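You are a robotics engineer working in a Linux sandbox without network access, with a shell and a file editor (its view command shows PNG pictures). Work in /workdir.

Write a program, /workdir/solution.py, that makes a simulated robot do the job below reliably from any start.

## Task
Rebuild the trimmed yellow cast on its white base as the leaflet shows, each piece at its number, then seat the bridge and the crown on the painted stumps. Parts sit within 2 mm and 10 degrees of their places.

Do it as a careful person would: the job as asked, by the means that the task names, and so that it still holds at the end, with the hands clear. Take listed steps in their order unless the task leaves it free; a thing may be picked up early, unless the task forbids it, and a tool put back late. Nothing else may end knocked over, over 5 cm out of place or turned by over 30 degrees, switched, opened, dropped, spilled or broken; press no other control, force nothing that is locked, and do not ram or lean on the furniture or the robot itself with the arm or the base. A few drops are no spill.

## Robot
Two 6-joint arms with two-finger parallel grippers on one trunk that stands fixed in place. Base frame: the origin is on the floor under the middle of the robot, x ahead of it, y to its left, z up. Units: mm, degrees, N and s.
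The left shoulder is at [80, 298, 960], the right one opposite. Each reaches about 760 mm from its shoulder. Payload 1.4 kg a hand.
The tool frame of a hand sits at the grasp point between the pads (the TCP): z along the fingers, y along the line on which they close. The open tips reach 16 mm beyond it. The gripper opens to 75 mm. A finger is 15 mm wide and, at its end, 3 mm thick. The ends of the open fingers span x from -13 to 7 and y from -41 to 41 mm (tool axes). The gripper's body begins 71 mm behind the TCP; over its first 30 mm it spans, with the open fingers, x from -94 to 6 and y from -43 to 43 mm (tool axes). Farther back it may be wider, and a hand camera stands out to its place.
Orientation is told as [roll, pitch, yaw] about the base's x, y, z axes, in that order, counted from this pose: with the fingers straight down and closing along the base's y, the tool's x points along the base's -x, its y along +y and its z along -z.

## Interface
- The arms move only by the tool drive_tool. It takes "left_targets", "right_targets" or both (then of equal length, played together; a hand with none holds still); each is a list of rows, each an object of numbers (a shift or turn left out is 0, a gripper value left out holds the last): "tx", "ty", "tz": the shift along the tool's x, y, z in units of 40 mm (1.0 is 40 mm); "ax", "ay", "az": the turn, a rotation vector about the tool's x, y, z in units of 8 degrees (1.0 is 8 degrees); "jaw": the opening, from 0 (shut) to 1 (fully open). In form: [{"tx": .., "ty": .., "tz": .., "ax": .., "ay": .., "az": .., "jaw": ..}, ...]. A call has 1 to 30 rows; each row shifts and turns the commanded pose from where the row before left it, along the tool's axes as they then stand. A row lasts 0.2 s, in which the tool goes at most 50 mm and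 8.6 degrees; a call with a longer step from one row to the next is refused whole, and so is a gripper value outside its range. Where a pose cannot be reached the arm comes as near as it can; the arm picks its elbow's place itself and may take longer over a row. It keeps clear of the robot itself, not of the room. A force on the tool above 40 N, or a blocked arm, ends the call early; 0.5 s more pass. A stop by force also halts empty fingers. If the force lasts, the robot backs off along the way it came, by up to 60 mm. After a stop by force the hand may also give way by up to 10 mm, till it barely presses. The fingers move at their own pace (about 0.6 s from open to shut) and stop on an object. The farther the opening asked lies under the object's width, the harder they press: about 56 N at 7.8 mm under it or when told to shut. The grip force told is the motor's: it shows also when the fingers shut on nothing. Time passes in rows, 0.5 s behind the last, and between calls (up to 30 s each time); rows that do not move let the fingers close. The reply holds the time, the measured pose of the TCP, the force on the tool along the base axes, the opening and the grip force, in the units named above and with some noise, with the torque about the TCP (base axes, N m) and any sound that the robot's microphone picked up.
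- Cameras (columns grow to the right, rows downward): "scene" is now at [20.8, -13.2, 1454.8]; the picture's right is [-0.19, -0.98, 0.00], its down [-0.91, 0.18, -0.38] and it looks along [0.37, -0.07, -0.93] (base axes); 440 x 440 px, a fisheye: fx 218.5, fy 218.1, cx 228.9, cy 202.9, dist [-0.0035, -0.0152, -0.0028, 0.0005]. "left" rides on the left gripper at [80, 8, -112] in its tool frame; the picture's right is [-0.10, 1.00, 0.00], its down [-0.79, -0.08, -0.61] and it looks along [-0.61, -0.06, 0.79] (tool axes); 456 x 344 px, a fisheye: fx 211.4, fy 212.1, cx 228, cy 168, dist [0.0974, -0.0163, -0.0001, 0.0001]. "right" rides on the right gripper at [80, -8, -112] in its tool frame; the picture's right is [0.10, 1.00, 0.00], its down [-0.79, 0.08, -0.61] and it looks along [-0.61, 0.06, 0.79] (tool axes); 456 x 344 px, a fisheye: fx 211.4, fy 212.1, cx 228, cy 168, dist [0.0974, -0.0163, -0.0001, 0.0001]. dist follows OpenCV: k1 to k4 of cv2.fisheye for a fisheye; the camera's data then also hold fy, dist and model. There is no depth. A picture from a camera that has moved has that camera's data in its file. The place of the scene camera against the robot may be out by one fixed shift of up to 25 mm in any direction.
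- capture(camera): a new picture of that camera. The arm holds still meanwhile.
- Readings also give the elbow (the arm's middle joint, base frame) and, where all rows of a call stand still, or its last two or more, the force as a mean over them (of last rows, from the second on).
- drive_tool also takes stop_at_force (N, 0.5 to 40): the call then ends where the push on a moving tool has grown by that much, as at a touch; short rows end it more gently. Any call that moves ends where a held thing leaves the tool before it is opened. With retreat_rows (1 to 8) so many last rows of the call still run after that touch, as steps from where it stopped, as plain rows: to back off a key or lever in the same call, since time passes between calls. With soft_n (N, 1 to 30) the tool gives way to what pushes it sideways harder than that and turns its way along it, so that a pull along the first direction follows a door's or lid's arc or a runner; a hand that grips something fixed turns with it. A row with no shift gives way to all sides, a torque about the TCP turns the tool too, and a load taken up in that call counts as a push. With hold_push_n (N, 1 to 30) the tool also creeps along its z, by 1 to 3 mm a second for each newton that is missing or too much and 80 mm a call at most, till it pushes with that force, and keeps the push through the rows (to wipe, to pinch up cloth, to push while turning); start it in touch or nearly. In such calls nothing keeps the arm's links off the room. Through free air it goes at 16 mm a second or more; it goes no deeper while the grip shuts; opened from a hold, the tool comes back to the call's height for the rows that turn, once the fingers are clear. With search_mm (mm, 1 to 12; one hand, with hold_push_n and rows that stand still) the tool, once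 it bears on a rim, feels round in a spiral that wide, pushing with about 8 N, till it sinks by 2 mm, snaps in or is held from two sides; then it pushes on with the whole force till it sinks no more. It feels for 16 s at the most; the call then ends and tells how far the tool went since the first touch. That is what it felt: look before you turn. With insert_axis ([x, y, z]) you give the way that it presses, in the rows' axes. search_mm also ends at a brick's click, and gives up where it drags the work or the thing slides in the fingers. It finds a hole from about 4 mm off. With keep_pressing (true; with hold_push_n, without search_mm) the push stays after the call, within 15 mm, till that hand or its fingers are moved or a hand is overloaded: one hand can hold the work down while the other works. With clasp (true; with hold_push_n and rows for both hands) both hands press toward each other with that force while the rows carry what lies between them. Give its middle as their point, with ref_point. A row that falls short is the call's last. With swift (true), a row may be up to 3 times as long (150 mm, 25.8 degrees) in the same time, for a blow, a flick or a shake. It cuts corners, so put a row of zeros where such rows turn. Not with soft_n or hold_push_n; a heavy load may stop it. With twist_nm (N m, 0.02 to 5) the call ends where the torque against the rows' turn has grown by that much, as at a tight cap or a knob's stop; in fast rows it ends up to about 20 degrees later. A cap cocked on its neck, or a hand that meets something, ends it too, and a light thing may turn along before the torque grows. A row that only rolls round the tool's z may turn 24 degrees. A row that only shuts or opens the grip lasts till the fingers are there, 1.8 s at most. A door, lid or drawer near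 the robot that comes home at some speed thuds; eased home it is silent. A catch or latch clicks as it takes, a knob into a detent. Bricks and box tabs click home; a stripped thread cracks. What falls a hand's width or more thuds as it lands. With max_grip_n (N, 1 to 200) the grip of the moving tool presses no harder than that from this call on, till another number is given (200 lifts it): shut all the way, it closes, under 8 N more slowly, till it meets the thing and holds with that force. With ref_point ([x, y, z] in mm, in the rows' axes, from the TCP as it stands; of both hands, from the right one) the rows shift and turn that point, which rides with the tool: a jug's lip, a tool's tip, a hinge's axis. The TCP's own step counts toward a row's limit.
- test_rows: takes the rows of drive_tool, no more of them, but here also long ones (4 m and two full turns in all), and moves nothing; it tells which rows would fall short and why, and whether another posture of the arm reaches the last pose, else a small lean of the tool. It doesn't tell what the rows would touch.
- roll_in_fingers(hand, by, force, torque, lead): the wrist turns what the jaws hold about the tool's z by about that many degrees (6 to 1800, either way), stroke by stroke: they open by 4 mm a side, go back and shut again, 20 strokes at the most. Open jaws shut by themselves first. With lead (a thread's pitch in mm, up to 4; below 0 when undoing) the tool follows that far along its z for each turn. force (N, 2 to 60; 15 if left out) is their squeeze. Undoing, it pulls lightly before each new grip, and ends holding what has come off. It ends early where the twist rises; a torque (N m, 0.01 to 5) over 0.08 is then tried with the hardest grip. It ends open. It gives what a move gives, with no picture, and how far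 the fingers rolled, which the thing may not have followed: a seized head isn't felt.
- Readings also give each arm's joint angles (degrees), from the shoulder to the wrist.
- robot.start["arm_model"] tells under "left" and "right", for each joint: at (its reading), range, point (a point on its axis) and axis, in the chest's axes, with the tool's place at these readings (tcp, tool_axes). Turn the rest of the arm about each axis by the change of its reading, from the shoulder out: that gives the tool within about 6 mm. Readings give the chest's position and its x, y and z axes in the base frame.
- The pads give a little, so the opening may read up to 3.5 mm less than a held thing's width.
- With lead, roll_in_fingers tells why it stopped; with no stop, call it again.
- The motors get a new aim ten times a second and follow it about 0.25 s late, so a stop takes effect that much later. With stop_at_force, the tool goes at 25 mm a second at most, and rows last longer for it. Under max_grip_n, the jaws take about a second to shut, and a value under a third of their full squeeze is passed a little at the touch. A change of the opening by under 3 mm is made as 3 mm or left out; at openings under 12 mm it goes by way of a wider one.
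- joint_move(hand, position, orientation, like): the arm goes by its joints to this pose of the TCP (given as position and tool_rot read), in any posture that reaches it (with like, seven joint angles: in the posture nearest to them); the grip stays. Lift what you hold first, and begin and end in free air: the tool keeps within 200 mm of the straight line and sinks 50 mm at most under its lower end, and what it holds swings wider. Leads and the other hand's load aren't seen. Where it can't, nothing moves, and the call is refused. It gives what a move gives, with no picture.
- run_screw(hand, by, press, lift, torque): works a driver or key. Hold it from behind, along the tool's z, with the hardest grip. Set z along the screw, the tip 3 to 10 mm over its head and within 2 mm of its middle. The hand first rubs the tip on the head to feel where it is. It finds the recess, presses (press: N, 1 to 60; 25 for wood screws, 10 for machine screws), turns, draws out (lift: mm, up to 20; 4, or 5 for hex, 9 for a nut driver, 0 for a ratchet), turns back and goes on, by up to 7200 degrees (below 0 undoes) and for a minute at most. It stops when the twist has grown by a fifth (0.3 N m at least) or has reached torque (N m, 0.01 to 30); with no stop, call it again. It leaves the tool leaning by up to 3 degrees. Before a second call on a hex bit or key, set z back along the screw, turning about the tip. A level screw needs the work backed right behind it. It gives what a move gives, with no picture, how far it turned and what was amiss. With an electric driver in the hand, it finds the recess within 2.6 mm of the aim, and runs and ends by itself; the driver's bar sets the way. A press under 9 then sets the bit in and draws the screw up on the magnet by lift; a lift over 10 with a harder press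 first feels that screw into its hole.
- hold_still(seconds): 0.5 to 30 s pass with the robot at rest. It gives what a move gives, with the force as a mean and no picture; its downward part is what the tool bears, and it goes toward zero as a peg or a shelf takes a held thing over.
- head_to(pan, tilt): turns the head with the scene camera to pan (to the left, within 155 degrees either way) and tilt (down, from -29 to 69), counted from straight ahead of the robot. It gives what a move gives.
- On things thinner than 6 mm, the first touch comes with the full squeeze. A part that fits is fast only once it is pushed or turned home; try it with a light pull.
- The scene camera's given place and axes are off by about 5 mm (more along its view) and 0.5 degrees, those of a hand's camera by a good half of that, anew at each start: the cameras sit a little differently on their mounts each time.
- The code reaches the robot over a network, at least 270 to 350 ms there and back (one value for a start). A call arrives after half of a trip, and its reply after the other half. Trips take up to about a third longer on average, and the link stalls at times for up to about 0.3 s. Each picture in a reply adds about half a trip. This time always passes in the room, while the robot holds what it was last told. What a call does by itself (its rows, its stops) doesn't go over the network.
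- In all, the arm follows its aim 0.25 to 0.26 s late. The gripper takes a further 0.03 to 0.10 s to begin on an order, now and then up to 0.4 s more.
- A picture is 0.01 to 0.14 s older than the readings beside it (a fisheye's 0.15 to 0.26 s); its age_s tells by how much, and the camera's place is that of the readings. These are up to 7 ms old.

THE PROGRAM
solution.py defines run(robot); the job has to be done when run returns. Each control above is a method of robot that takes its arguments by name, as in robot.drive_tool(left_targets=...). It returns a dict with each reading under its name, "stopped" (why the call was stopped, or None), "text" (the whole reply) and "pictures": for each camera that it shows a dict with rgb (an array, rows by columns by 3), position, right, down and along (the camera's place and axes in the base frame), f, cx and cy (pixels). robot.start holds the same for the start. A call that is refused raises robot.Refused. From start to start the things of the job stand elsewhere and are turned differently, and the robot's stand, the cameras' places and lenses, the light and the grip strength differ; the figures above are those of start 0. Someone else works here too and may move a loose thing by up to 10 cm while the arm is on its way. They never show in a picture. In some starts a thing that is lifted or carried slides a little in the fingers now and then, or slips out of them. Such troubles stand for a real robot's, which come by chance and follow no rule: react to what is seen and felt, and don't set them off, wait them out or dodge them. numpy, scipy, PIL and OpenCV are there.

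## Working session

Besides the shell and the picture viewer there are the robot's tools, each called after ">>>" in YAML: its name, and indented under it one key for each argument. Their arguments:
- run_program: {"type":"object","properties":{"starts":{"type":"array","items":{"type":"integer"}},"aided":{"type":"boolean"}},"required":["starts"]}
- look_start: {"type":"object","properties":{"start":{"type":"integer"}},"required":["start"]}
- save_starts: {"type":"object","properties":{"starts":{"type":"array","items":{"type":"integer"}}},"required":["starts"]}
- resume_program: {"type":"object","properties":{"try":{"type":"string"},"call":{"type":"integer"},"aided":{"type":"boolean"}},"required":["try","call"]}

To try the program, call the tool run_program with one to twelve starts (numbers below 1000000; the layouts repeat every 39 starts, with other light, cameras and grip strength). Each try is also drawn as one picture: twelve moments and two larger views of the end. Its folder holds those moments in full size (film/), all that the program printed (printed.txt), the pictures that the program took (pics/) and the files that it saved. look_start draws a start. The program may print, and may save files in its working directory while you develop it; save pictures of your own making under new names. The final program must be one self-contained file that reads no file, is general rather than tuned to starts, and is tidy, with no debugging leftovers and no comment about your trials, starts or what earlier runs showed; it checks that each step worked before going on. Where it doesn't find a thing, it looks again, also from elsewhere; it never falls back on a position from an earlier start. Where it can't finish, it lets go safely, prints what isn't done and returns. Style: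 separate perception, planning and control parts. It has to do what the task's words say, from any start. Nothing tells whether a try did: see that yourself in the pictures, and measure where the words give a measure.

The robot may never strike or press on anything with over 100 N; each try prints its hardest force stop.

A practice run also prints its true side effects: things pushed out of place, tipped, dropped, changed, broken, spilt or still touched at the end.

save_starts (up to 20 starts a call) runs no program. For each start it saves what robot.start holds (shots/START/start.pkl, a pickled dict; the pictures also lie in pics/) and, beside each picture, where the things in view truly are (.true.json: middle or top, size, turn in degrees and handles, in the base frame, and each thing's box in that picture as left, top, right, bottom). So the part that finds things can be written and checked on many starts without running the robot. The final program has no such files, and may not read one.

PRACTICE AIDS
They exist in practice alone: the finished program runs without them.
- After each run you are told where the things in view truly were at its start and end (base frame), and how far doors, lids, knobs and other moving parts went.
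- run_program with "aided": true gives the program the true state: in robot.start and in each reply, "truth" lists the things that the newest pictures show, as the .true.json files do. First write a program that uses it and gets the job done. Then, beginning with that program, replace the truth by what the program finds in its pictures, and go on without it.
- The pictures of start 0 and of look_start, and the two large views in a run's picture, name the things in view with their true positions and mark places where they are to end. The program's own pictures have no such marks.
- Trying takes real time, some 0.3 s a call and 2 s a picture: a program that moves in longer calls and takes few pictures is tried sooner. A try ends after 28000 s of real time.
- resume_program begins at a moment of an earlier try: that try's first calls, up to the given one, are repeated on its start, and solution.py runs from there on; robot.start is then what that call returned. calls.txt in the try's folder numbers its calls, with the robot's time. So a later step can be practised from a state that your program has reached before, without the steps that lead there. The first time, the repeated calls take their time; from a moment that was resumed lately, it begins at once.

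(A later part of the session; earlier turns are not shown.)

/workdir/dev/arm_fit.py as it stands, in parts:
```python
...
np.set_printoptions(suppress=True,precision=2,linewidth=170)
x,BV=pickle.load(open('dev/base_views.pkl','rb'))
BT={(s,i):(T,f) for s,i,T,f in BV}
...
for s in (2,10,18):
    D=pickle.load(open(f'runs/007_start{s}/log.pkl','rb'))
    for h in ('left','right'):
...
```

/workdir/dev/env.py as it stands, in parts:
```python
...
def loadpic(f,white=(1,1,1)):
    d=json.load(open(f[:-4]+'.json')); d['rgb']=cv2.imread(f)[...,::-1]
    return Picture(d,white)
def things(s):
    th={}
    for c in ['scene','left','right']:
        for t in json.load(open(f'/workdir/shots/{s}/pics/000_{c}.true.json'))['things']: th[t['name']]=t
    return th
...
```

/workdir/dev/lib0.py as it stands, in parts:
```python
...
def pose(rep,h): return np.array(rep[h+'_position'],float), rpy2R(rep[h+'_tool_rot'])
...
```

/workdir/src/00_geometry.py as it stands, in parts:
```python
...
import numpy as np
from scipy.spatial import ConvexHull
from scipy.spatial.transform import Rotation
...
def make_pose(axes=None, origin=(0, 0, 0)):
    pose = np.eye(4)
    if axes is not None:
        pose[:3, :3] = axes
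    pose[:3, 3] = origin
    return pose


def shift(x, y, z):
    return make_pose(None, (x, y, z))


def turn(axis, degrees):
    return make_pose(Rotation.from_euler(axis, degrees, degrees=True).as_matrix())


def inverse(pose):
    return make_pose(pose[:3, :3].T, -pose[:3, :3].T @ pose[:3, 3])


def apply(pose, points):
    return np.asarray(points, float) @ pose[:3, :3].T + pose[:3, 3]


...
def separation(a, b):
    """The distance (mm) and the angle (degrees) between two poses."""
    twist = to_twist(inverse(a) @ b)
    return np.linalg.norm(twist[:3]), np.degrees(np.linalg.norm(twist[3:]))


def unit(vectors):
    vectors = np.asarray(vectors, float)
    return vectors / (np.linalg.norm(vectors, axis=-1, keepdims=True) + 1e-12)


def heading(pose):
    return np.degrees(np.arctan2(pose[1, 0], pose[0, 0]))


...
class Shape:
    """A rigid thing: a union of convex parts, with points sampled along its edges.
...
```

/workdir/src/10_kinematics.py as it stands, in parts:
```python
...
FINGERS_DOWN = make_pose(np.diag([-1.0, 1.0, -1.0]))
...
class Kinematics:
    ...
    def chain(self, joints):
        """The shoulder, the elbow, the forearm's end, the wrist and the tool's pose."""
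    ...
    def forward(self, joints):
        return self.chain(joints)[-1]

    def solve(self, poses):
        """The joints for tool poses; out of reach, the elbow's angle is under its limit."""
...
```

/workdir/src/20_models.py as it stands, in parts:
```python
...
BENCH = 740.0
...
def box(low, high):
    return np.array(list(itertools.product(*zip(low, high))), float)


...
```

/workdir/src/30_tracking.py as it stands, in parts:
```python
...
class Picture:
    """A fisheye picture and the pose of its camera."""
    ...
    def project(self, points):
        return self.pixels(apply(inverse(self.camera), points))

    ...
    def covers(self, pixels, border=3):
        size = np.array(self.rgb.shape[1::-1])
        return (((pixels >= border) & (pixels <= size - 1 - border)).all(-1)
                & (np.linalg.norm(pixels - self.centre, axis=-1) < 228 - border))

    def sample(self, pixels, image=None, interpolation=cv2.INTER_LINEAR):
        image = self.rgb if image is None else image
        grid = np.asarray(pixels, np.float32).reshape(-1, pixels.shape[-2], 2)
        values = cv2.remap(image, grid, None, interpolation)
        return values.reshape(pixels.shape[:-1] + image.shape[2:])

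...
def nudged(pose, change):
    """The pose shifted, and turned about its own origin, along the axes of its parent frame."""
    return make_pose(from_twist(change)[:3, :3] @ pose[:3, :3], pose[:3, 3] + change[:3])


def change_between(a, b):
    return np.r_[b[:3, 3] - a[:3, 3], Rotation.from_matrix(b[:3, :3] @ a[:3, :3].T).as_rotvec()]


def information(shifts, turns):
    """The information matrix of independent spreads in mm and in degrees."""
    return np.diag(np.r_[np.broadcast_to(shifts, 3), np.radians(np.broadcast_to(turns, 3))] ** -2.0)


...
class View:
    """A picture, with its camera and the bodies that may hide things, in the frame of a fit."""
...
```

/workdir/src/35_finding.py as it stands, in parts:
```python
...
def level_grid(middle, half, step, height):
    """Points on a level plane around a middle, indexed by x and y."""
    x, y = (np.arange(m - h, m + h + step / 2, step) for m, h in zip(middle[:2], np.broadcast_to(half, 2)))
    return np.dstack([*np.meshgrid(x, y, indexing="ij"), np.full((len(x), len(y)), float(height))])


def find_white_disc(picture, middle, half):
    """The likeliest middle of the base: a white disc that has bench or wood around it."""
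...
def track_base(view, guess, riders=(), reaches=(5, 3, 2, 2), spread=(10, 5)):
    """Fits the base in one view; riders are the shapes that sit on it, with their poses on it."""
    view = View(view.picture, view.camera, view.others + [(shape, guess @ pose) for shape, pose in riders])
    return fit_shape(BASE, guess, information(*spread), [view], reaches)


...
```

View /workdir/dev/a.png

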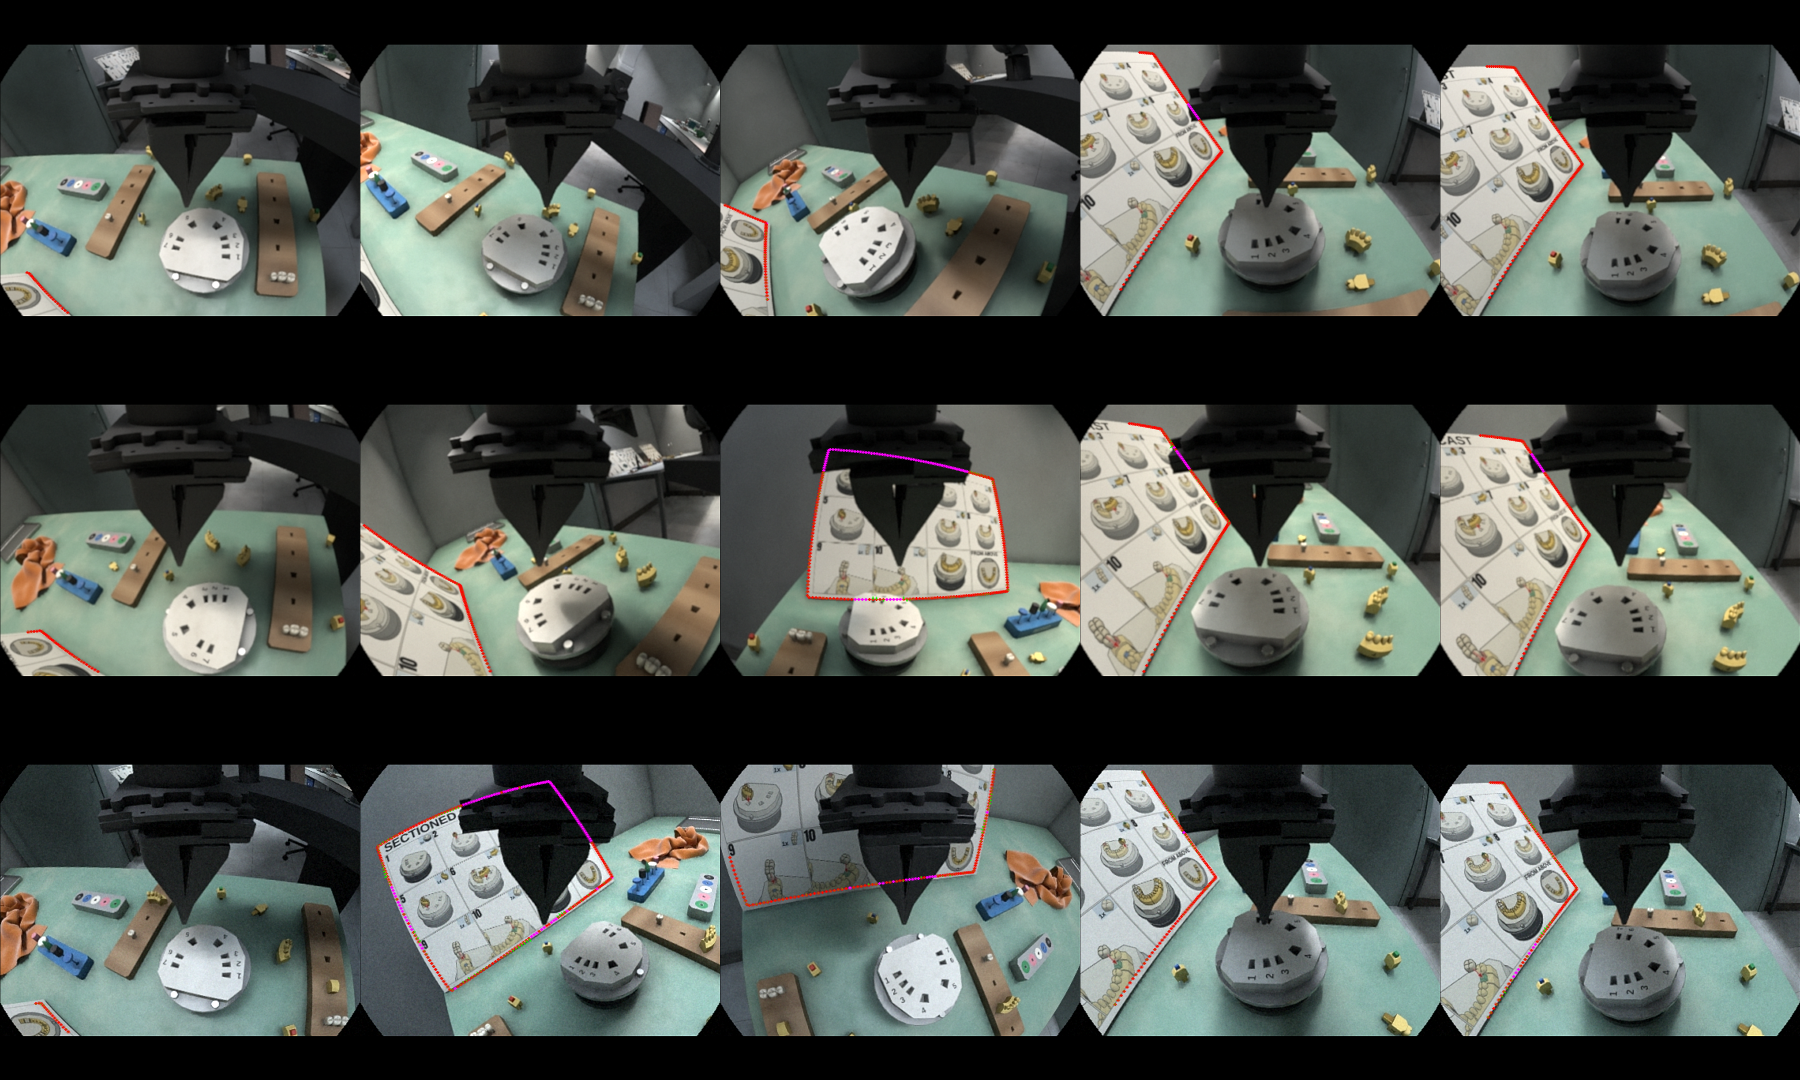

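```bash
cd /workdir; cat >> src/20_models.py <<'EOF'

# The leaflet's frame is on the bench under the middle of its lower edge, with y toward its back.
LEAFLET_WIDTH, LEAFLET_LENGTH, LEAFLET_LEAN, LEAFLET_DEPTH = 420.0, 297.0, 30.0, 193.0
LEAFLET_FACE = shift(0, 0, 7.5) @ turn("x", -LEAFLET_LEAN)
LEAFLET = Shape([(apply(LEAFLET_FACE, box((-LEAFLET_WIDTH / 2, 0, 0), (LEAFLET_WIDTH / 2, 1, LEAFLET_LENGTH))), "white")], spacing=6)

# The hand, in its tool frame.
CAMERA_AXES = np.array([[-0.0978, 0.9952, 0.0], [-0.7864, -0.0773, -0.6127], [-0.6098, -0.0599, 0.7903]]).T
FULL_OPENING = 75.0


def camera_mount(hand):
    mirror = np.diag([1.0, 1.0 if hand == "left" else -1.0, 1.0])
    axes = mirror @ CAMERA_AXES @ np.diag([mirror[1, 1], 1, 1])
    return make_pose(Rotation.from_matrix(axes).as_matrix(), mirror @ [80, 8, -112])
EOF
cat >> src/35_finding.py <<'EOF'


def find_leaflet(pictures, middle, half, angles):
    """The pose at which the leaflet's outline is brightest inside against its outside."""
    across, up = np.linspace(-0.45, 0.45, 6) * LEAFLET_WIDTH, np.linspace(0.1, 0.9, 4) * LEAFLET_LENGTH
    rim = np.array([(x, 0, z) for x in across for z in (0, LEAFLET_LENGTH)]
                   + [(side * LEAFLET_WIDTH / 2, 0, z) for z in up for side in (-1, 1)])
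    outward = np.array([(0, 0, side) for _ in across for side in (-1, 1)] + [(side, 0, 0) for _ in up for side in (-1, 1)])
    papers = [np.log(cv2.morphologyEx(p.rgb.min(2), cv2.MORPH_CLOSE, np.ones((3, 3))) + 30) for p in pictures]
    for step, band in ((12, 14), (4, 6), (1.5, 3)):
        places, best = level_grid(middle, half, step, BENCH).reshape(-1, 3), (-np.inf,)
        for angle in np.arange(angles[0], angles[1] + 0.1, step / 3):
            probes = [places[:, None] + apply(turn("z", angle) @ LEAFLET_FACE, rim + k * band * outward) for k in (-1, 1)]
            score = 0
            for picture, paper in zip(pictures, papers):
                inner, outer = (picture.project(points) for points in probes)
                contrast = np.clip(picture.sample(inner, paper) - picture.sample(outer, paper), -0.1, 0.3)
                score = score + (contrast * picture.covers(inner) * picture.covers(outer)).mean(1)
            best = max(best, (score.max(), angle, tuple(places[score.argmax()])))
        score, angle, middle = best
        half, angles = 1.5 * step, (angle - step / 2, angle + step / 2)
    return shift(*middle) @ turn("z", angle) if score > 0.07 else None
EOF
cat > dev/t.py <<'EOF'
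exec(open('dev/env.py').read())
for s in range(20):
    p=loadpic(f'shots/{s}/pics/000_scene.png'); c=find_white_disc(p,(500,0),(300,400)); th=things(s)
    t=time.time(); P=find_leaflet([p],c,300,(-90,90)); t=time.time()-t
    L=th.get('cast leaflet')
    if L and P is not None:
        Lc=shift(*L['centre'][:2],740)@turn('z',L['yaw'])@shift(0,-96.5,0)
        P2=P.copy(); P2[:2,3]-=c[:2]-th['white cast base']['centre'][:2]
        print(s,(inverse(Lc)@P)[:2,3],(inverse(Lc)@P2)[:2,3],round(heading(inverse(Lc)@P),1),round(t,1))
    else: print(s,P if P is None else (P[:2,3],heading(P)))
st=pickle.load(open('shots/0/start.pkl','rb'))
for h in ('left','right'):
    T=make_pose(Rotation.from_euler('xyz',st[h+'_tool_rot'],degrees=True).as_matrix()@FINGERS_DOWN[:3,:3],st[h+'_position'])
    print(separation(T@camera_mount(h),Picture(st['pictures'][h]).camera),st['pictures'][h]['right'],st['pictures'][h]['position'])
EOF
python dev/t.py
```

```text
0 [17.68 26.5 ] [3.18 5.64] 0.3 0.4
1 [18.16 47.18] [10.46 18.45] -1.0 0.4
2 [ 4.28 19.15] [-0.38  3.48] 1.2 0.4
3 [ -57.83 -360.41] [ -56.21 -368.57] -1.7 0.5
4 [ 0.19 10.99] [9.02 4.56] 0.3 0.5
5 [-7.9 29.1] [ 1.82 18.32] -4.0 0.5
6 [56.92 20.49] [39.24 19.07] 5.8 0.5
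7 (array([694.,  17.]), np.float64(-44.333333333333314))
8 [ -22.06 -361.81] [ -30.85 -364.44] 0.5 0.5
9 [ -13.28 -340.33] [  -1.13 -332.76] -0.8 0.5
10 [ 9.24 -4.75] [7.23 4.66] 1.3 0.5
11 (array([738., 119.]), np.float64(-46.16666666666665))
12 [ 9.66 18.56] [5.32 3.27] 0.7 0.5
13 (array([669., 103.]), np.float64(-46.999999999999986))
14 [81.81 92.66] [69.36 99.52] 116.8 0.5
15 [ 171.21 -359.83] [ 158.61 -355.85] -1.3 0.5
16 (array([690. , -63.5]), np.float64(-50.16666666666665))
17 (array([724.5, -33.5]), np.float64(57.66666666666668))
18 [  4.97 -15.15] [7.17 4.14] 1.0 0.5
19 [12.16 28.03] [17.29 13.74] -0.3 0.5
(np.float64(0.22411857959780304), np.float64(0.19772670252510138)) [ 0.1   1.   -0.01] [ 204.9  280.2 1088.2]
(np.float64(1.3905987835788691), np.float64(0.15582531921409082)) [-0.1   0.99  0.01] [ 186.3  -63.8 1088.8]
```

```bash
cd /workdir; cat > src/40_calibration.py <<'EOF'


# ======================================================================================
# Perception: what the arms' readings miss, learnt from their views of the base.
# ======================================================================================

class Calibration:
    """An arm's true tool and camera: an offset at each joint, and the camera's true mount."""

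    PLAY = np.array([-0.20, -0.05, -0.01, -0.03, -0.08, -0.05])
    SPREAD = np.array([1.2, 1.5, 1.5, 3.5, 1.5, 3.5, 3, 3, 3, 0.35, 0.35, 0.35])

    def __init__(self, hand):
        self.kinematics = Kinematics(hand)
        self.nominal_mount = camera_mount(hand)
        self.values = np.zeros(12)

    @property
    def offsets(self):
        return self.values[:6]

    @property
    def mount(self):
        return nudged(self.nominal_mount, np.r_[self.values[6:9], np.radians(self.values[9:])])

    def tool(self, joints):
        return self.kinematics.forward(joints + self.offsets)

    def camera(self, joints):
        return self.tool(joints) @ self.mount

    def joints_for(self, poses):
        return self.kinematics.solve(poses) - self.offsets


def calibrate(sightings):
    """Fits the calibrations to sightings of the resting base, and returns the base's pose.

    A sighting is (calibration, joints, the base's pose in the camera, its covariance there).
    """
    calibrations = list({id(s[0]): s[0] for s in sightings}.values())
    first = sightings[0][0].camera(sightings[0][1]) @ sightings[0][2]
    weights = [np.linalg.cholesky(np.linalg.inv(s[3] + np.linalg.inv(information(0.3, 0.1)))).T for s in sightings]

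    def base_pose(x):
        return shift(first[0, 3] + x[0], first[1, 3] + x[1], BENCH + BASE_HEIGHT + x[2]) @ turn("z", heading(first) + x[3])

    def residuals(x):
        for calibration, values in zip(calibrations, x[4:].reshape(-1, 12)):
            calibration.values = values
        misses = [weight @ change_between(inverse(calibration.camera(joints)) @ base_pose(x), seen)
                  for (calibration, joints, seen, _), weight in zip(sightings, weights)]
        return np.concatenate(misses + [[x[2] / 0.3]] + [c.values / c.SPREAD for c in calibrations])

    start = np.concatenate([np.zeros(4)] + [c.values for c in calibrations])
    solution = least_squares(residuals, start, loss="soft_l1", f_scale=2.0).x
    misses = residuals(solution)[:6 * len(sightings)].reshape(-1, 6)
    return base_pose(solution), np.linalg.norm(misses, axis=1)


def sighting(calibration, picture, fit):
    axes = np.kron(np.eye(2), picture.camera[:3, :3].T)
    return calibration, picture.joints, inverse(picture.camera) @ fit.pose, axes @ np.linalg.inv(fit.information) @ axes.T
EOF
sed -i 's/^from scipy.spatial import ConvexHull/from scipy import ndimage\nfrom scipy.optimize import least_squares\nfrom scipy.spatial import ConvexHull/' src/00_geometry.py
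cat > dev/t.py <<'EOF'
exec(open('dev/env.py').read())
logs={s:pickle.load(open(f'runs/007_start{s}/log.pkl','rb'))['log'] for s in (2,10,18)}
x,V=pickle.load(open('dev/base_views.pkl','rb'))
rng=np.random.default_rng(1)
for s in (2,10,18):
    C={h:Calibration(h) for h in ('left','right')}; S=[]
    for s_,i,T,inl in V:
        if s_!=s or i>=90: continue
        l=logs[s][i]; pic=Picture(l['pic']); c=C[l['h']]; T=T.copy(); T[:3,3]*=0.982
        q=c.kinematics.solve(pic.camera@inverse(c.nominal_mount)); qc=c.kinematics.solve(make_pose(l['R'],l['p']))
        pic.joints=q+c.PLAY*np.tanh((qc-q)/0.2)
        f=track_base(View(pic,pic.camera),pic.camera@T); S.append(sighting(c,pic,f))
    t=time.time(); B,m=calibrate(S); print(s,B[:3,3],heading(B),things(s)['white cast base'],np.percentile(m,[10,50,90,100]),time.time()-t)
    full={h:C[h].values.copy() for h in C}; print(full)
    test={h:np.array([C[h].joints_for(shift(x,y*(1 if h=='left' else -1),765)@turn('z',yw)@turn('y',p)@FINGERS_DOWN) for x,y,yw,p in [(280,50,-40,0),(450,260,0,-20),(380,-50,-60,-30),(520,100,40,-35),(400,200,80,10)]]) for h in C}
    ref={h:C[h].camera(test[h]) for h in C}; reft={h:C[h].tool(test[h]) for h in C}
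    for n in (4,6,9):
        E=[]
        for k in range(5):
            sub=[]
            for h in C:
                L=[a for a in S if a[0] is C[h]]; sub+=[L[j] for j in rng.choice(len(L),n,replace=False)]; C[h].values=np.zeros(12)
            B2,_=calibrate(sub)
            for h in C:
                for a,b,ta,tb in zip(ref[h],C[h].camera(test[h]),reft[h],C[h].tool(test[h])):
                    pa=(inverse(B)@a); pb=inverse(B2)@b; pt=apply(inverse(a),ta[:3,3])
                    E.append(np.r_[apply(pb,pt)-apply(pa,pt),np.degrees(change_between(pa,pb)[3:]),apply(inverse(b),tb[:3,3])-pt])
        print(n,np.sqrt(np.mean(np.square(E),0)))
EOF
python dev/t.py
```

```text
2 [414.31  15.47 794.37] -44.798143656880065 {'name': 'white cast base', 'centre': [425.0, 16.0, 767.0], 'size': [100.0, 100.0, 54.0], 'yaw': -45.0, 'tilt': 0, 'foot_top_z': [740.0, 794.0], 'box': [245, 116, 302, 174]} [ 1.97  3.18  6.06 23.2 ] 2.441256046295166
{'left': array([ 0.  ,  0.27,  0.61,  2.22,  0.3 , -0.03,  0.7 ,  5.75, -6.21,  0.18, -0.24, -0.12]), 'right': array([0., 0., 0., 0., 0., 0., 0., 0., 0., 0., 0., 0.])}Traceback (most recent call last):
  File "/workdir/dev/t.py", line 22, in <module>
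    L=[a for a in S if a[0] is C[h]]; sub+=[L[j] for j in rng.choice(len(L),n,replace=False)]; C[h].values=np.zeros(12)
                                                          ~~~~~~~~~~^^^^^^^^^^^^^^^^^^^^^^^^
  File "numpy/random/_generator.pyx", line 864, in numpy.random._generator.Generator.choice
ValueError: a must be a positive integer unless no samples are taken
```

```bash
cd /workdir; python - <<'EOF'
import pickle
for s in (2,10,18):
    L=pickle.load(open(f'runs/007_start{s}/log.pkl','rb'))['log']; print(len(L),''.join(l['h'][0] for l in L))
EOF
cat dev/exp_cal.py | head -60
```

```text
150 lllllllllllllllllllllllllllllllllllllllllllllllllllllllllllllllllllllllllllllllllllllllllllllllllllllllllrrrrrrrrrrrrrrrrrrrrrrrrrrrrrrrrrrrrrrrrrrrrr
150 lllllllllllllllllllllllllllllllllllllllllllllllllllllllllllllllllllllllllllllllllllllllllllllllllllllllllrrrrrrrrrrrrrrrrrrrrrrrrrrrrrrrrrrrrrrrrrrrrr
150 lllllllllllllllllllllllllllllllllllllllllllllllllllllllllllllllllllllllllllllllllllllllllllllllllllllllllrrrrrrrrrrrrrrrrrrrrrrrrrrrrrrrrrrrrrrrrrrrrr
def hand_pts():
    P=[]
    for x in(-94,6):
        for y in(-45,45):
            for z in(-71,-130): P.append((x,y,z))
    for x in(-13,7):
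        for y in(-5,5): P.append((x,y,16))
    for x in(60,102):
        for y in(-28,28):
            for z in(-90,-135): P.append((x,y,z))
    return np.array(P,float)
def run(robot):
    rng=np.random.default_rng(1)
    T={t['name']:t for t in robot.start['truth']}
    b=np.array(T['white cast base']['centre'])+[0,0,27]
    lf=T['cast leaflet']; c=np.array(lf['centre']); y=np.radians(lf['yaw']); ey=np.array([-np.sin(y),np.cos(y),0])
    A={h:Arm(robot,h) for h in ['left','right']}; K={h:Kin(robot.start,h) for h in A}
    HP=hand_pts(); log=[]
    park={'left':[250,380,960],'right':[250,-380,960]}
    for h,a in A.items(): a.go(park[h],rpy2R([0,0,0]),jaw=0.0,minrows=4)
    def free(p,R):
        W=HP@R.T+p
        return W[:,2].min()>812 and (((W-c)@ey+96)-(W[:,2]-740)*0.45).max()<-20
    for h,a in A.items():
        az=np.degrees(np.arctan2(b[1]-(300 if h=='left' else -300),b[0]-60))
        a.go([b[0]-20,b[1],900],rpy2R([0,-25,az]))
        n=0
        while n<45:
            R=Rot.from_euler('z',az+rng.uniform(-110,110),degrees=True).as_matrix()@rpy2R([rng.uniform(-20,20),rng.uniform(-45,10),0])
            v=R@Rot.from_euler('xy',[rng.uniform(-20,20),-rng.uniform(12,20)],degrees=True).apply([0,0,1.])
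            p=b-rng.uniform(90,190)*v-R@CAM[h]
            q,e=K[h].ik(p,R,joints(a.rep,h))
            if e>0.1 or q[2]<25 or (q-K[h].rng[:,0]).min()<5 or (K[h].rng[:,1]-q).min()<5: continue
            rv=Rot.from_matrix(a.R.T@R).as_rotvec(); ok=True; qq=joints(a.rep,h)
            for u in np.linspace(0,1,9)[1:]:
                pu=a.p+(p-a.p)*u;Ru=a.R@Rot.from_rotvec(rv*u).as_matrix()
                qq,e=K[h].ik(pu,Ru,qq)
                ok&=e<0.1 and free(pu,Ru) and qq[2]>20
            if not ok: continue
            rep=a.go(p,R)
            pic=a.snap()['pictures'][h]
            r2=robot.hold_still(seconds=0.5)
            log.append(dict(h=h,qc=q,p=p,R=R,rep={k:v for k,v in rep.items() if k!='truth'},rep2={k:v for k,v in r2.items() if k!='truth'},pic=pic))
            n+=1
        a.go([b[0]-20,b[1],900],rpy2R([0,-25,az]))
        # single joint sweeps
        q0=K[h].ik(*viewpose(h,b,az,-25,150,15))[0]
        a.go(*K[h].fk(q0)[:2])
        if h=='left':
          for j in range(6):
            for d in [3,2,1.5,1,0.5,0,-0.5,-1,-3,0]:
                q=q0.copy();q[j]+=d
                p,R=K[h].fk(q)[:2]
                rep=a.go(p,R); pic=a.snap()['pictures'][h]
                log.append(dict(h=h,qc=q,p=p,R=R,rep={k:v for k,v in rep.items() if k!='truth'},pic=pic,sweep=j))
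        a.go([b[0]-20,b[1],900],rpy2R([0,-25,az]))
        a.go(park[h],rpy2R([0,0,0]))
    pickle.dump(dict(log=log,start=robot.start),open('log.pkl','wb'))
```

```bash
cd /workdir; sed -i 's/if s_!=s or i>=90: continue/if s_!=s or 45<=i<105: continue/' dev/t.py; python dev/t.py | cut -c1-330
```

```text
2 [428.02  33.76 792.89] -41.75877303822205 {'name': 'white cast base', 'centre': [425.0, 16.0, 767.0], 'size': [100.0, 100.0, 54.0], 'yaw': -45.0, 'tilt': 0, 'foot_top_z': [740.0, 794.0], 'box': [245, 116, 302, 174]} [ 2.27  3.33  6.04 58.82] 4.137553930282593
{'left': array([-2.91,  0.44,  0.59,  2.15,  0.2 ,  0.18,  0.53,  5.68, -6.03,  0.16, -0.15, -0.12]), 'right': array([ 3.1 ,  0.82, -0.68, -4.23,  0.21, -5.42, -2.18, -1.01,  0.03,  0.11,  0.18, -0.01])}
4 [1.52 1.24 0.47 0.37 0.3  0.13 0.71 0.97 0.67]
6 [0.69 0.8  0.46 0.21 0.14 0.07 0.44 1.12 0.66]
9 [1.03 0.83 0.41 0.14 0.11 0.07 0.44 0.9  0.59]
10 [458.13  19.29 791.73] 43.05894527783092 {'name': 'white cast base', 'centre': [457.0, 36.0, 767.0], 'size': [100.0, 100.0, 54.0], 'yaw': 45.0, 'tilt': 0, 'foot_top_z': [740.0, 794.0], 'box': [291, 151, 337, 197]} [ 1.85  3.    6.14 97.89] 3.673046112060547
{'left': array([ 2.39,  0.18,  0.16, -2.98,  1.22,  2.13, -2.6 , -1.27,  1.12, -0.02, -0.2 ,  0.01]), 'right': array([-2.01,  0.48, -0.12,  2.77,  1.53, -1.65,  1.07,  1.67, -1.42, -0.63,  0.41, -0.07])}
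4 [3.44 3.1  1.55 0.37 0.39 0.21 0.77 1.78 1.53]
6 [1.48 0.89 0.65 0.26 0.48 0.11 1.21 0.78 0.33]
9 [0.8  0.66 0.33 0.11 0.11 0.05 0.28 0.89 0.72]
18 [442.41  56.44 794.09] -41.285606529887076 {'name': 'white cast base', 'centre': [451.0, 51.0, 767.0], 'size': [100.0, 100.0, 54.0], 'yaw': -42.0, 'tilt': 0, 'foot_top_z': [740.0, 794.0], 'box': [375, 169, 415, 211]} [ 1.88  2.98  5.42 33.32] 4.592777967453003
{'left': array([-0.65,  0.42,  0.36,  2.58,  0.55, -1.19, -0.15,  2.21, -0.1 , -0.37, -0.09, -0.05]), 'right': array([ 0.85,  0.27, -0.1 ,  0.8 , -0.2 , -4.69,  0.2 , -1.36, -3.99,  0.06,  0.15, -0.  ])}
4 [1.39 1.59 0.65 0.27 0.22 0.09 0.44 0.83 0.74]
6 [1.54 0.74 0.41 0.17 0.32 0.11 0.68 0.88 0.89]
9 [0.65 0.53 0.23 0.12 0.09 0.04 0.36 0.38 0.3 ]
```

```bash
cd /workdir; cat > dev/t.py <<'EOF'
exec(open('dev/env.py').read())
import os
if not os.path.exists('dev/s3.pkl'):
    logs={s:pickle.load(open(f'runs/007_start{s}/log.pkl','rb'))['log'] for s in (2,10,18)}
    x,V=pickle.load(open('dev/base_views.pkl','rb')); D={}
    for s,i,T,inl in V:
        if 45<=i<105: continue
        l=logs[s][i]; pic=Picture(l['pic']); c=Calibration(l['h']); T=T.copy(); T[:3,3]*=0.982
        q=c.kinematics.solve(pic.camera@inverse(c.nominal_mount)); qc=c.kinematics.solve(make_pose(l['R'],l['p']))
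        f=track_base(View(pic,pic.camera),pic.camera@T); sg=sighting(c,pic,f)
        D.setdefault((s,l['h']),[]).append((q,qc,sg[2],sg[3]))
    pickle.dump(D,open('dev/s3.pkl','wb'))
D=pickle.load(open('dev/s3.pkl','rb'))
def run(key,names,free_base=False,show=True):
    s,h=key; c=Calibration(h); K=c.kinematics; Q,Qc,Z,Cv=map(np.array,zip(*D[key]))
    W=np.array([np.linalg.cholesky(np.linalg.inv(cv+np.linalg.inv(information(.3,.1)))).T for cv in Cv])
    b=things(s)['white cast base']; Qm=Q.mean(0)
    sh,el,en,wr,T=K.chain(Q); rad=unit((wr-sh)*[1,1,0]); com=(wr+T[:,:3,3])/2
    arm=lambda p,o:((p-o)*rad).sum(1)/1000
    tau=np.zeros_like(Q); tau[:,1]=9.8*(1.2*arm(el,sh)+1.0*arm(en,sh)+1.0*arm(com,sh)); tau[:,2]=9.8*(1.0*arm(en,el)+1.0*arm(com,el)); tau[:,3]=9.8*arm(com,en)
    ax6=np.cross(T[:,:3,2],np.cross([0,0,1],rad)); tau[:,4]=9.8*((com-wr)*np.cross([0,0,1],rad)).sum(1)/1000
    blocks={'gain':(6,.03),'quad':(6,.03),'play':(6,.3),'flex':(6,.5),'gplay':(6,.3),'root':(3,10),'tilt':(2,1)}
    def model(x):
        P={k:np.zeros(n) for k,(n,_) in blocks.items()};o=16
        for k in names: P[k]=x[o:o+blocks[k][0]];o+=blocks[k][0]
        q=Q+x[:6]+(c.PLAY+P['play'])*np.tanh((Qc-Q)/.2)+P['gain']*(Q-Qm)+P['quad']*(Q-Qm)**2/57+P['flex']*(tau-tau.mean(0))+P['gplay']*np.tanh(tau/.1)*[0,0,0,1,1,0]
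        cam=shift(*P['root'])@shift(*K.root)@turn('x',P['tilt'][0])@turn('y',P['tilt'][1])@shift(*-K.root)@K.forward(q)@nudged(c.nominal_mount,np.r_[x[6:9],np.radians(x[9:12])])
        B=shift(b['centre'][0]+x[12],b['centre'][1]+x[13],794+x[14])@turn('z',b['yaw']+x[15])
        E=np.linalg.inv(cam)@B
        e=np.c_[Z[:,:3,3]-E[:,:3,3],Rotation.from_matrix(Z[:,:3,:3]@E[:,:3,:3].transpose(0,2,1)).as_rotvec()]
        return np.einsum('nij,nj->ni',W,e),P
    sd=np.concatenate([c.SPREAD,[30,30,.3,3] if free_base else [.3,.3,.3,.3]]+[[blocks[k][1]]*blocks[k][0] for k in names])
    keep=np.ones(len(Q),bool)
    for it in range(2):
        x=least_squares(lambda x:np.r_[model(x)[0][keep].ravel(),x/sd],np.zeros(len(sd)),loss='soft_l1',f_scale=2,x_scale=sd).x
        e,P=model(x); n=np.linalg.norm(e,axis=1); keep=n<9
    print(key,'%d out, rms %.2f'%((~keep).sum(),np.sqrt((e[keep]**2).mean())),x[:12] if show else '',x[12:16] if free_base else '',*[(k,P[k]*(100 if k in('gain','quad') else 1)) for k in names])
for names in ([],['gain'],['play','flex','gplay'],['root','tilt'],['gain','quad','play','flex','gplay']):
    print(names)
    for key in D: run(key,names,show=len(names)<2)
EOF
python dev/t.py | sed 's/array//g' | cut -c1-330
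```

```text
[]
(2, 'left') 3 out, rms 1.67 [-0.22  0.41  0.47  2.29  0.2   0.15  0.3   5.65 -6.53  0.18 -0.15 -0.12] 
(2, 'right') 2 out, rms 1.27 [ 0.49  0.98 -0.57 -4.47  0.22 -5.42 -1.94 -1.04  0.39  0.09  0.16 -0.01] 
(10, 'left') 2 out, rms 1.36 [ 0.11  0.15  0.09 -2.87  1.23  2.11 -2.62 -1.26  0.95 -0.01 -0.21  0.01] 
(10, 'right') 5 out, rms 1.33 [ 0.22  0.3  -0.07  2.84  1.54 -1.68  0.73  1.6  -1.93 -0.66  0.45 -0.06] 
(18, 'left') 2 out, rms 1.59 [ 0.08  0.41  0.33  2.6   0.56 -1.36 -0.13  2.23 -0.24 -0.3  -0.09 -0.05] 
(18, 'right') 0 out, rms 1.26 [-0.14  0.35 -0.15  0.77 -0.22 -4.88  0.26 -1.35 -3.93 -0.04  0.14 -0.  ] 
['gain']
(2, 'left') 2 out, rms 1.52 [-0.44  0.83 -0.39  2.66  0.18  0.11  0.51  5.51 -5.97  0.16 -0.19 -0.12]  ('gain', ([-0.3 , -0.37, -0.26, -0.97,  0.08, -0.07]))
(2, 'right') 2 out, rms 1.22 [ 0.92 -0.46  0.59 -4.09  0.25 -5.4  -1.2  -1.1   2.76  0.07  0.01 -0.01]  ('gain', ([ 1.14,  0.83, -0.58, -0.81, -0.63, -0.12]))
(10, 'left') 2 out, rms 1.31 [ 0.32 -0.64  0.78 -2.66  1.26  2.18 -2.27 -1.25  2.22 -0.03 -0.37  0.01]  ('gain', ([ 0.02,  0.16, -0.68, -0.8 , -0.59,  0.  ]))
(10, 'right') 5 out, rms 1.29 [ 0.01  1.08 -1.47  3.48  1.54 -1.68  0.59  1.64 -2.29 -0.65  0.4  -0.06]  ('gain', ([-1.25,  0.96,  0.86, -0.16, -0.13,  0.03]))
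(18, 'left') 2 out, rms 1.48 [-0.16  1.07 -0.83  3.04  0.56 -1.36 -0.01  2.16  0.02 -0.3  -0.13 -0.05]  ('gain', ([-0.51, -0.18,  0.15, -0.53,  0.06, -0.03]))
(18, 'right') 0 out, rms 1.18 [-0.22  0.57 -0.95  1.41 -0.21 -4.9   0.7  -1.28 -2.38 -0.03  0.02 -0.  ]  ('gain', ([-0.21,  0.69,  0.39, -0.62, -0.49, -0.08]))
['play', 'flex', 'gplay']
(2, 'left') 2 out, rms 1.41   ('play', ([-0.01,  0.  , -0.01, -0.03,  0.03, -0.05])) ('flex', ([-0.  , -0.01,  0.16,  0.38,  0.58,  0.  ])) ('gplay', ([ 0.  ,  0.  , -0.  ,  0.09, -0.18,  0.  ]))
(2, 'right') 2 out, rms 1.13   ('play', ([ 0.03,  0.02, -0.03, -0.02, -0.02, -0.  ])) ('flex', ([ 0.  ,  0.11, -0.1 ,  0.32,  0.47,  0.  ])) ('gplay', ([ 0.  , -0.  ,  0.  ,  0.03,  0.04,  0.  ]))
(10, 'left') 2 out, rms 1.18   ('play', ([ 0.01,  0.03,  0.  ,  0.04, -0.01, -0.02])) ('flex', ([ 0.  ,  0.08, -0.15,  0.43,  0.31,  0.  ])) ('gplay', ([-0.  , -0.  ,  0.  ,  0.03, -0.18,  0.  ]))
(10, 'right') 5 out, rms 1.22   ('play', ([-0.02, -0.01,  0.01,  0.06,  0.  , -0.01])) ('flex', ([-0.  ,  0.04, -0.18,  0.53, -0.32, -0.  ])) ('gplay', ([0.  , 0.  , 0.  , 0.11, 0.1 , 0.  ]))
(18, 'left') 2 out, rms 1.31   ('play', ([-0.  , -0.  , -0.02, -0.04,  0.04, -0.03])) ('flex', ([-0.  , -0.02,  0.06,  0.15,  0.36, -0.  ])) ('gplay', ([-0.  ,  0.  , -0.  ,  0.15, -0.14,  0.  ]))
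(18, 'right') 0 out, rms 1.08   ('play', ([ 0.01,  0.01,  0.02,  0.01,  0.01, -0.06])) ('flex', ([-0.  ,  0.03, -0.13,  0.36,  0.27, -0.  ])) ('gplay', ([-0.  ,  0.  ,  0.  ,  0.19,  0.04,  0.  ]))
['root', 'tilt']
(2, 'left') 2 out, rms 1.37   ('root', ([12.41,  2.04, -0.03])) ('tilt', ([ 0.69, -0.37]))
(2, 'right') 2 out, rms 1.10   ('root', ([-20.9 ,   2.79,   6.68])) ('tilt', ([-0.64,  0.21]))
(10, 'left') 2 out, rms 1.31   ('root', ([-10.54,   3.35,   3.61])) ('tilt', ([ 0.07, -0.2 ]))
(10, 'right') 5 out, rms 1.14   ('root', ([10.01,  4.12,  1.1 ])) ('tilt', ([-0.02, -0.81]))
(18, 'left') 2 out, rms 1.37   ('root', ([11.03, -2.29, -1.15])) ('tilt', ([ 0.55, -0.15]))
(18, 'right') 0 out, rms 1.17   ('root', ([3.04, 0.93, 1.46])) ('tilt', ([-0.42, -0.06]))
['gain', 'quad', 'play', 'flex', 'gplay']
(2, 'left') 2 out, rms 1.39   ('gain', ([-0.65, -0.1 ,  1.09,  0.03,  0.51, -0.06])) ('quad', ([-1.08,  0.35,  0.15, -0.62, -0.15,  0.04])) ('play', ([-0.01, -0.  , -0.02, -0.03,  0.03, -0.05])) ('flex', ([-0.  ,  0.08,  0.22,  0.18,  0.36, -0.  ])) ('gplay', ([ 0.  , -0.  , -0.  ,  0.05, -0.21,  0.  ]))
(2, 'right') 1 out, rms 1.13   ('gain', ([ 0.87, -0.76, -0.03, -0.76, -0.55, -0.17])) ('quad', ([ 1.78, -0.94,  0.17,  0.16, -0.16,  0.06])) ('play', ([ 0.02,  0.02, -0.03, -0.01, -0.01,  0.05])) ('flex', ([-0.  ,  0.21, -0.15, -0.05,  0.17, -0.  ])) ('gplay', ([ 0.  , -0.  , -0.  ,  0.08, -0.  ,  0.  ]))
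(10, 'left') 2 out, rms 1.17   ('gain', ([ 0.1 , -0.67, -0.9 , -1.25, -0.41, -0.01])) ('quad', ([-1.68, -1.45,  0.62, -0.2 ,  0.14,  0.06])) ('play', ([ 0.01,  0.03,  0.  ,  0.05, -0.01, -0.02])) ('flex', ([-0.  ,  0.07, -0.1 , -0.16,  0.48, -0.  ])) ('gplay', ([ 0.  ,  0.  ,  0.  ,  0.01, -0.17,  0.  ]))
(10, 'right') 5 out, rms 1.16   ('gain', ([-1.18,  1.3 ,  0.98, -0.28, -0.06,  0.02])) ('quad', ([ 1.49, -0.57,  0.59,  0.22, -0.12,  0.1 ])) ('play', ([-0.01, -0.02, -0.02,  0.05, -0.01, -0.02])) ('flex', ([ 0.  , -0.02,  0.26, -0.29, -0.19,  0.  ])) ('gplay', ([-0.  , -0.  , -0.  ,  0.18,  0.07,  0.  ]))
(18, 'left') 2 out, rms 1.26   ('gain', ([-0.85,  0.78,  1.36,  0.27,  0.61, -0.02])) ('quad', ([-1.02, -0.35,  0.39, -0.66, -0.34,  0.02])) ('play', ([-0.  , -0.01, -0.03, -0.04,  0.03, -0.04])) ('flex', ([ 0.  ,  0.  ,  0.27, -0.06, -0.02,  0.  ])) ('gplay', ([-0.  , -0.  ,  0.  ,  0.11, -0.15,  0.  ]))
(18, 'right') 0 out, rms 0.98   ('gain', ([-0.47,  0.33,  0.64, -0.88, -0.23, -0.09])) ('quad', ([ 1.26, -1.26,  0.24,  0.25, -0.18,  0.1 ])) ('play', ([ 0.02,  0.01,  0.01,  0.01,  0.  , -0.04])) ('flex', ([ 0.  ,  0.07,  0.  , -0.49,  0.2 , -0.  ])) ('gplay', ([ 0.  ,  0.  , -0.  ,  0.3 ,  0.02,  0.  ]))
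```

```bash
cd /workdir; python - <<'EOF'
s=open('src/40_calibration.py').read()
a=s.index("class Calibration:"); b=s.index("def calibrate(")
s=s[:a]+'''class Calibration:
    """An arm's true tool and camera: an offset at each joint, and the camera's true mount."""

    SPREAD = np.array([0.3, 0.45, 0.45, 3.5, 1.2, 3.5, 3, 3, 3, 0.35, 0.35, 0.35])

    def __init__(self, hand):
        self.kinematics = Kinematics(hand)
        self.nominal_mount = camera_mount(hand)
        self.values = np.zeros(12)
        self.white = np.ones(3)

    @property
    def mount(self):
        return nudged(self.nominal_mount, np.r_[self.values[6:9], np.radians(self.values[9:])])

    def offsets(self, joints):
        """The fixed offsets, and the sag of the wrist under a tilted hand."""
        tilt = np.radians(joints[..., 1:4].sum(-1) - 180 + self.values[1:4].sum())
        sag = -0.5 * np.sin(tilt) - 0.12 * np.tanh(12 * tilt)
        return self.values[:6] + sag[..., None] * np.eye(6)[3]

    def tool(self, joints):
        return self.kinematics.forward(joints + self.offsets(joints))

    def camera(self, joints):
        return self.tool(joints) @ self.mount

    def joints_for(self, poses):
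        joints = self.kinematics.solve(poses)
        return joints - self.offsets(joints - self.values[:6])


'''+s[b:]
open('src/40_calibration.py','w').write(s)
EOF
cat > dev/t2.py <<'EOF'
exec(open('dev/env.py').read())
D=pickle.load(open('dev/s3.pkl','rb'));PLAY=np.array([-0.20,-0.05,-0.01,-0.03,-0.08,-0.05])
rng=np.random.default_rng(1)
for s in (2,10,18):
    C={h:Calibration(h) for h in ('left','right')}
    S=[(C[h],q+PLAY*np.tanh((qc-q)/.2),Z,cv) for h in C for q,qc,Z,cv in D[s,h]]
    B,m=calibrate(S); S=[a for a,x in zip(S,m) if x<9]; B,m=calibrate(S)
    print(s,B[:3,3],heading(B),things(s)['white cast base']['centre'],np.sqrt((m**2).mean()/6)); print({h:C[h].values for h in C})
    test={h:np.array([C[h].joints_for(shift(x,y*(1 if h=='left' else -1),765)@turn('z',yw)@turn('y',p)@FINGERS_DOWN) for x,y,yw,p in [(280,50,-40,0),(450,260,0,-20),(380,-50,-60,-30),(520,100,40,-35),(400,200,80,10)]]) for h in C}
    ref={h:C[h].camera(test[h]) for h in C}; reft={h:C[h].tool(test[h]) for h in C}
    for n in (4,6,9):
        E=[]
        for k in range(5):
            sub=[]
            for h in C:
                L=[a for a in S if a[0] is C[h]]; sub+=[L[j] for j in rng.choice(len(L),n,replace=False)]; C[h].values=np.zeros(12)
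            B2,_=calibrate(sub)
            for h in C:
                for a,b,ta,tb in zip(ref[h],C[h].camera(test[h]),reft[h],C[h].tool(test[h])):
                    pa=(inverse(B)@a); pb=inverse(B2)@b; pt=apply(inverse(a),ta[:3,3])
                    E.append(np.r_[apply(pb,pt)-apply(pa,pt),np.degrees(change_between(pa,pb)[3:]),apply(inverse(b),tb[:3,3])-pt])
        print(n,np.sqrt(np.mean(np.square(E),0)))
EOF
python dev/t2.py
```

```text
2 [429.72  34.19 792.76] -41.737262160329955 [425.0, 16.0, 767.0] 1.4662942479848704
{'left': array([-3.09,  0.66,  0.07,  2.32,  0.21,  0.07,  0.75,  5.49, -5.27,  0.21, -0.24, -0.12]), 'right': array([ 2.99,  1.04, -1.23, -4.22,  0.21, -5.52, -2.01, -0.92,  0.85,  0.03,  0.13, -0.01])}
4 [1.18 1.52 0.53 0.17 0.2  0.12 0.82 1.13 1.  ]
6 [1.07 1.15 0.48 0.07 0.1  0.07 0.43 0.85 0.51]
9 [0.48 0.59 0.25 0.08 0.09 0.04 0.39 0.5  0.3 ]
10 [459.31  18.88 791.28] 43.02968833038886 [457.0, 36.0, 767.0] 1.336449632874812
{'left': array([ 2.34,  0.33, -0.24, -3.02,  1.23,  2.07, -2.38, -1.22,  2.16,  0.01, -0.25,  0.01]), 'right': array([-2.12,  0.63, -0.35,  2.57,  1.55, -1.73,  1.08,  1.72, -1.05, -0.69,  0.37, -0.07])}
4 [1.04 1.11 0.67 0.2  0.19 0.06 0.57 1.04 0.88]
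6 [0.88 0.68 0.47 0.12 0.14 0.06 0.36 0.94 0.56]
9 [0.64 0.59 0.32 0.07 0.08 0.04 0.12 0.84 0.44]
18 [443.81  56.3  793.99] -41.29889398312863 [451.0, 51.0, 767.0] 1.3027814929684765
{'left': array([-0.72,  0.65, -0.23,  2.79,  0.59, -1.24,  0.15,  2.1 ,  0.83, -0.32, -0.18, -0.05]), 'right': array([ 0.72,  0.45, -0.54,  0.78, -0.22, -4.78,  0.33, -1.25, -3.35,  0.03,  0.09, -0.  ])}
4 [0.92 0.68 0.41 0.16 0.14 0.07 0.46 0.84 0.75]
6 [0.74 0.6  0.34 0.17 0.18 0.08 0.36 0.41 0.29]
9 [0.52 0.44 0.18 0.09 0.08 0.04 0.3  0.33 0.23]
```

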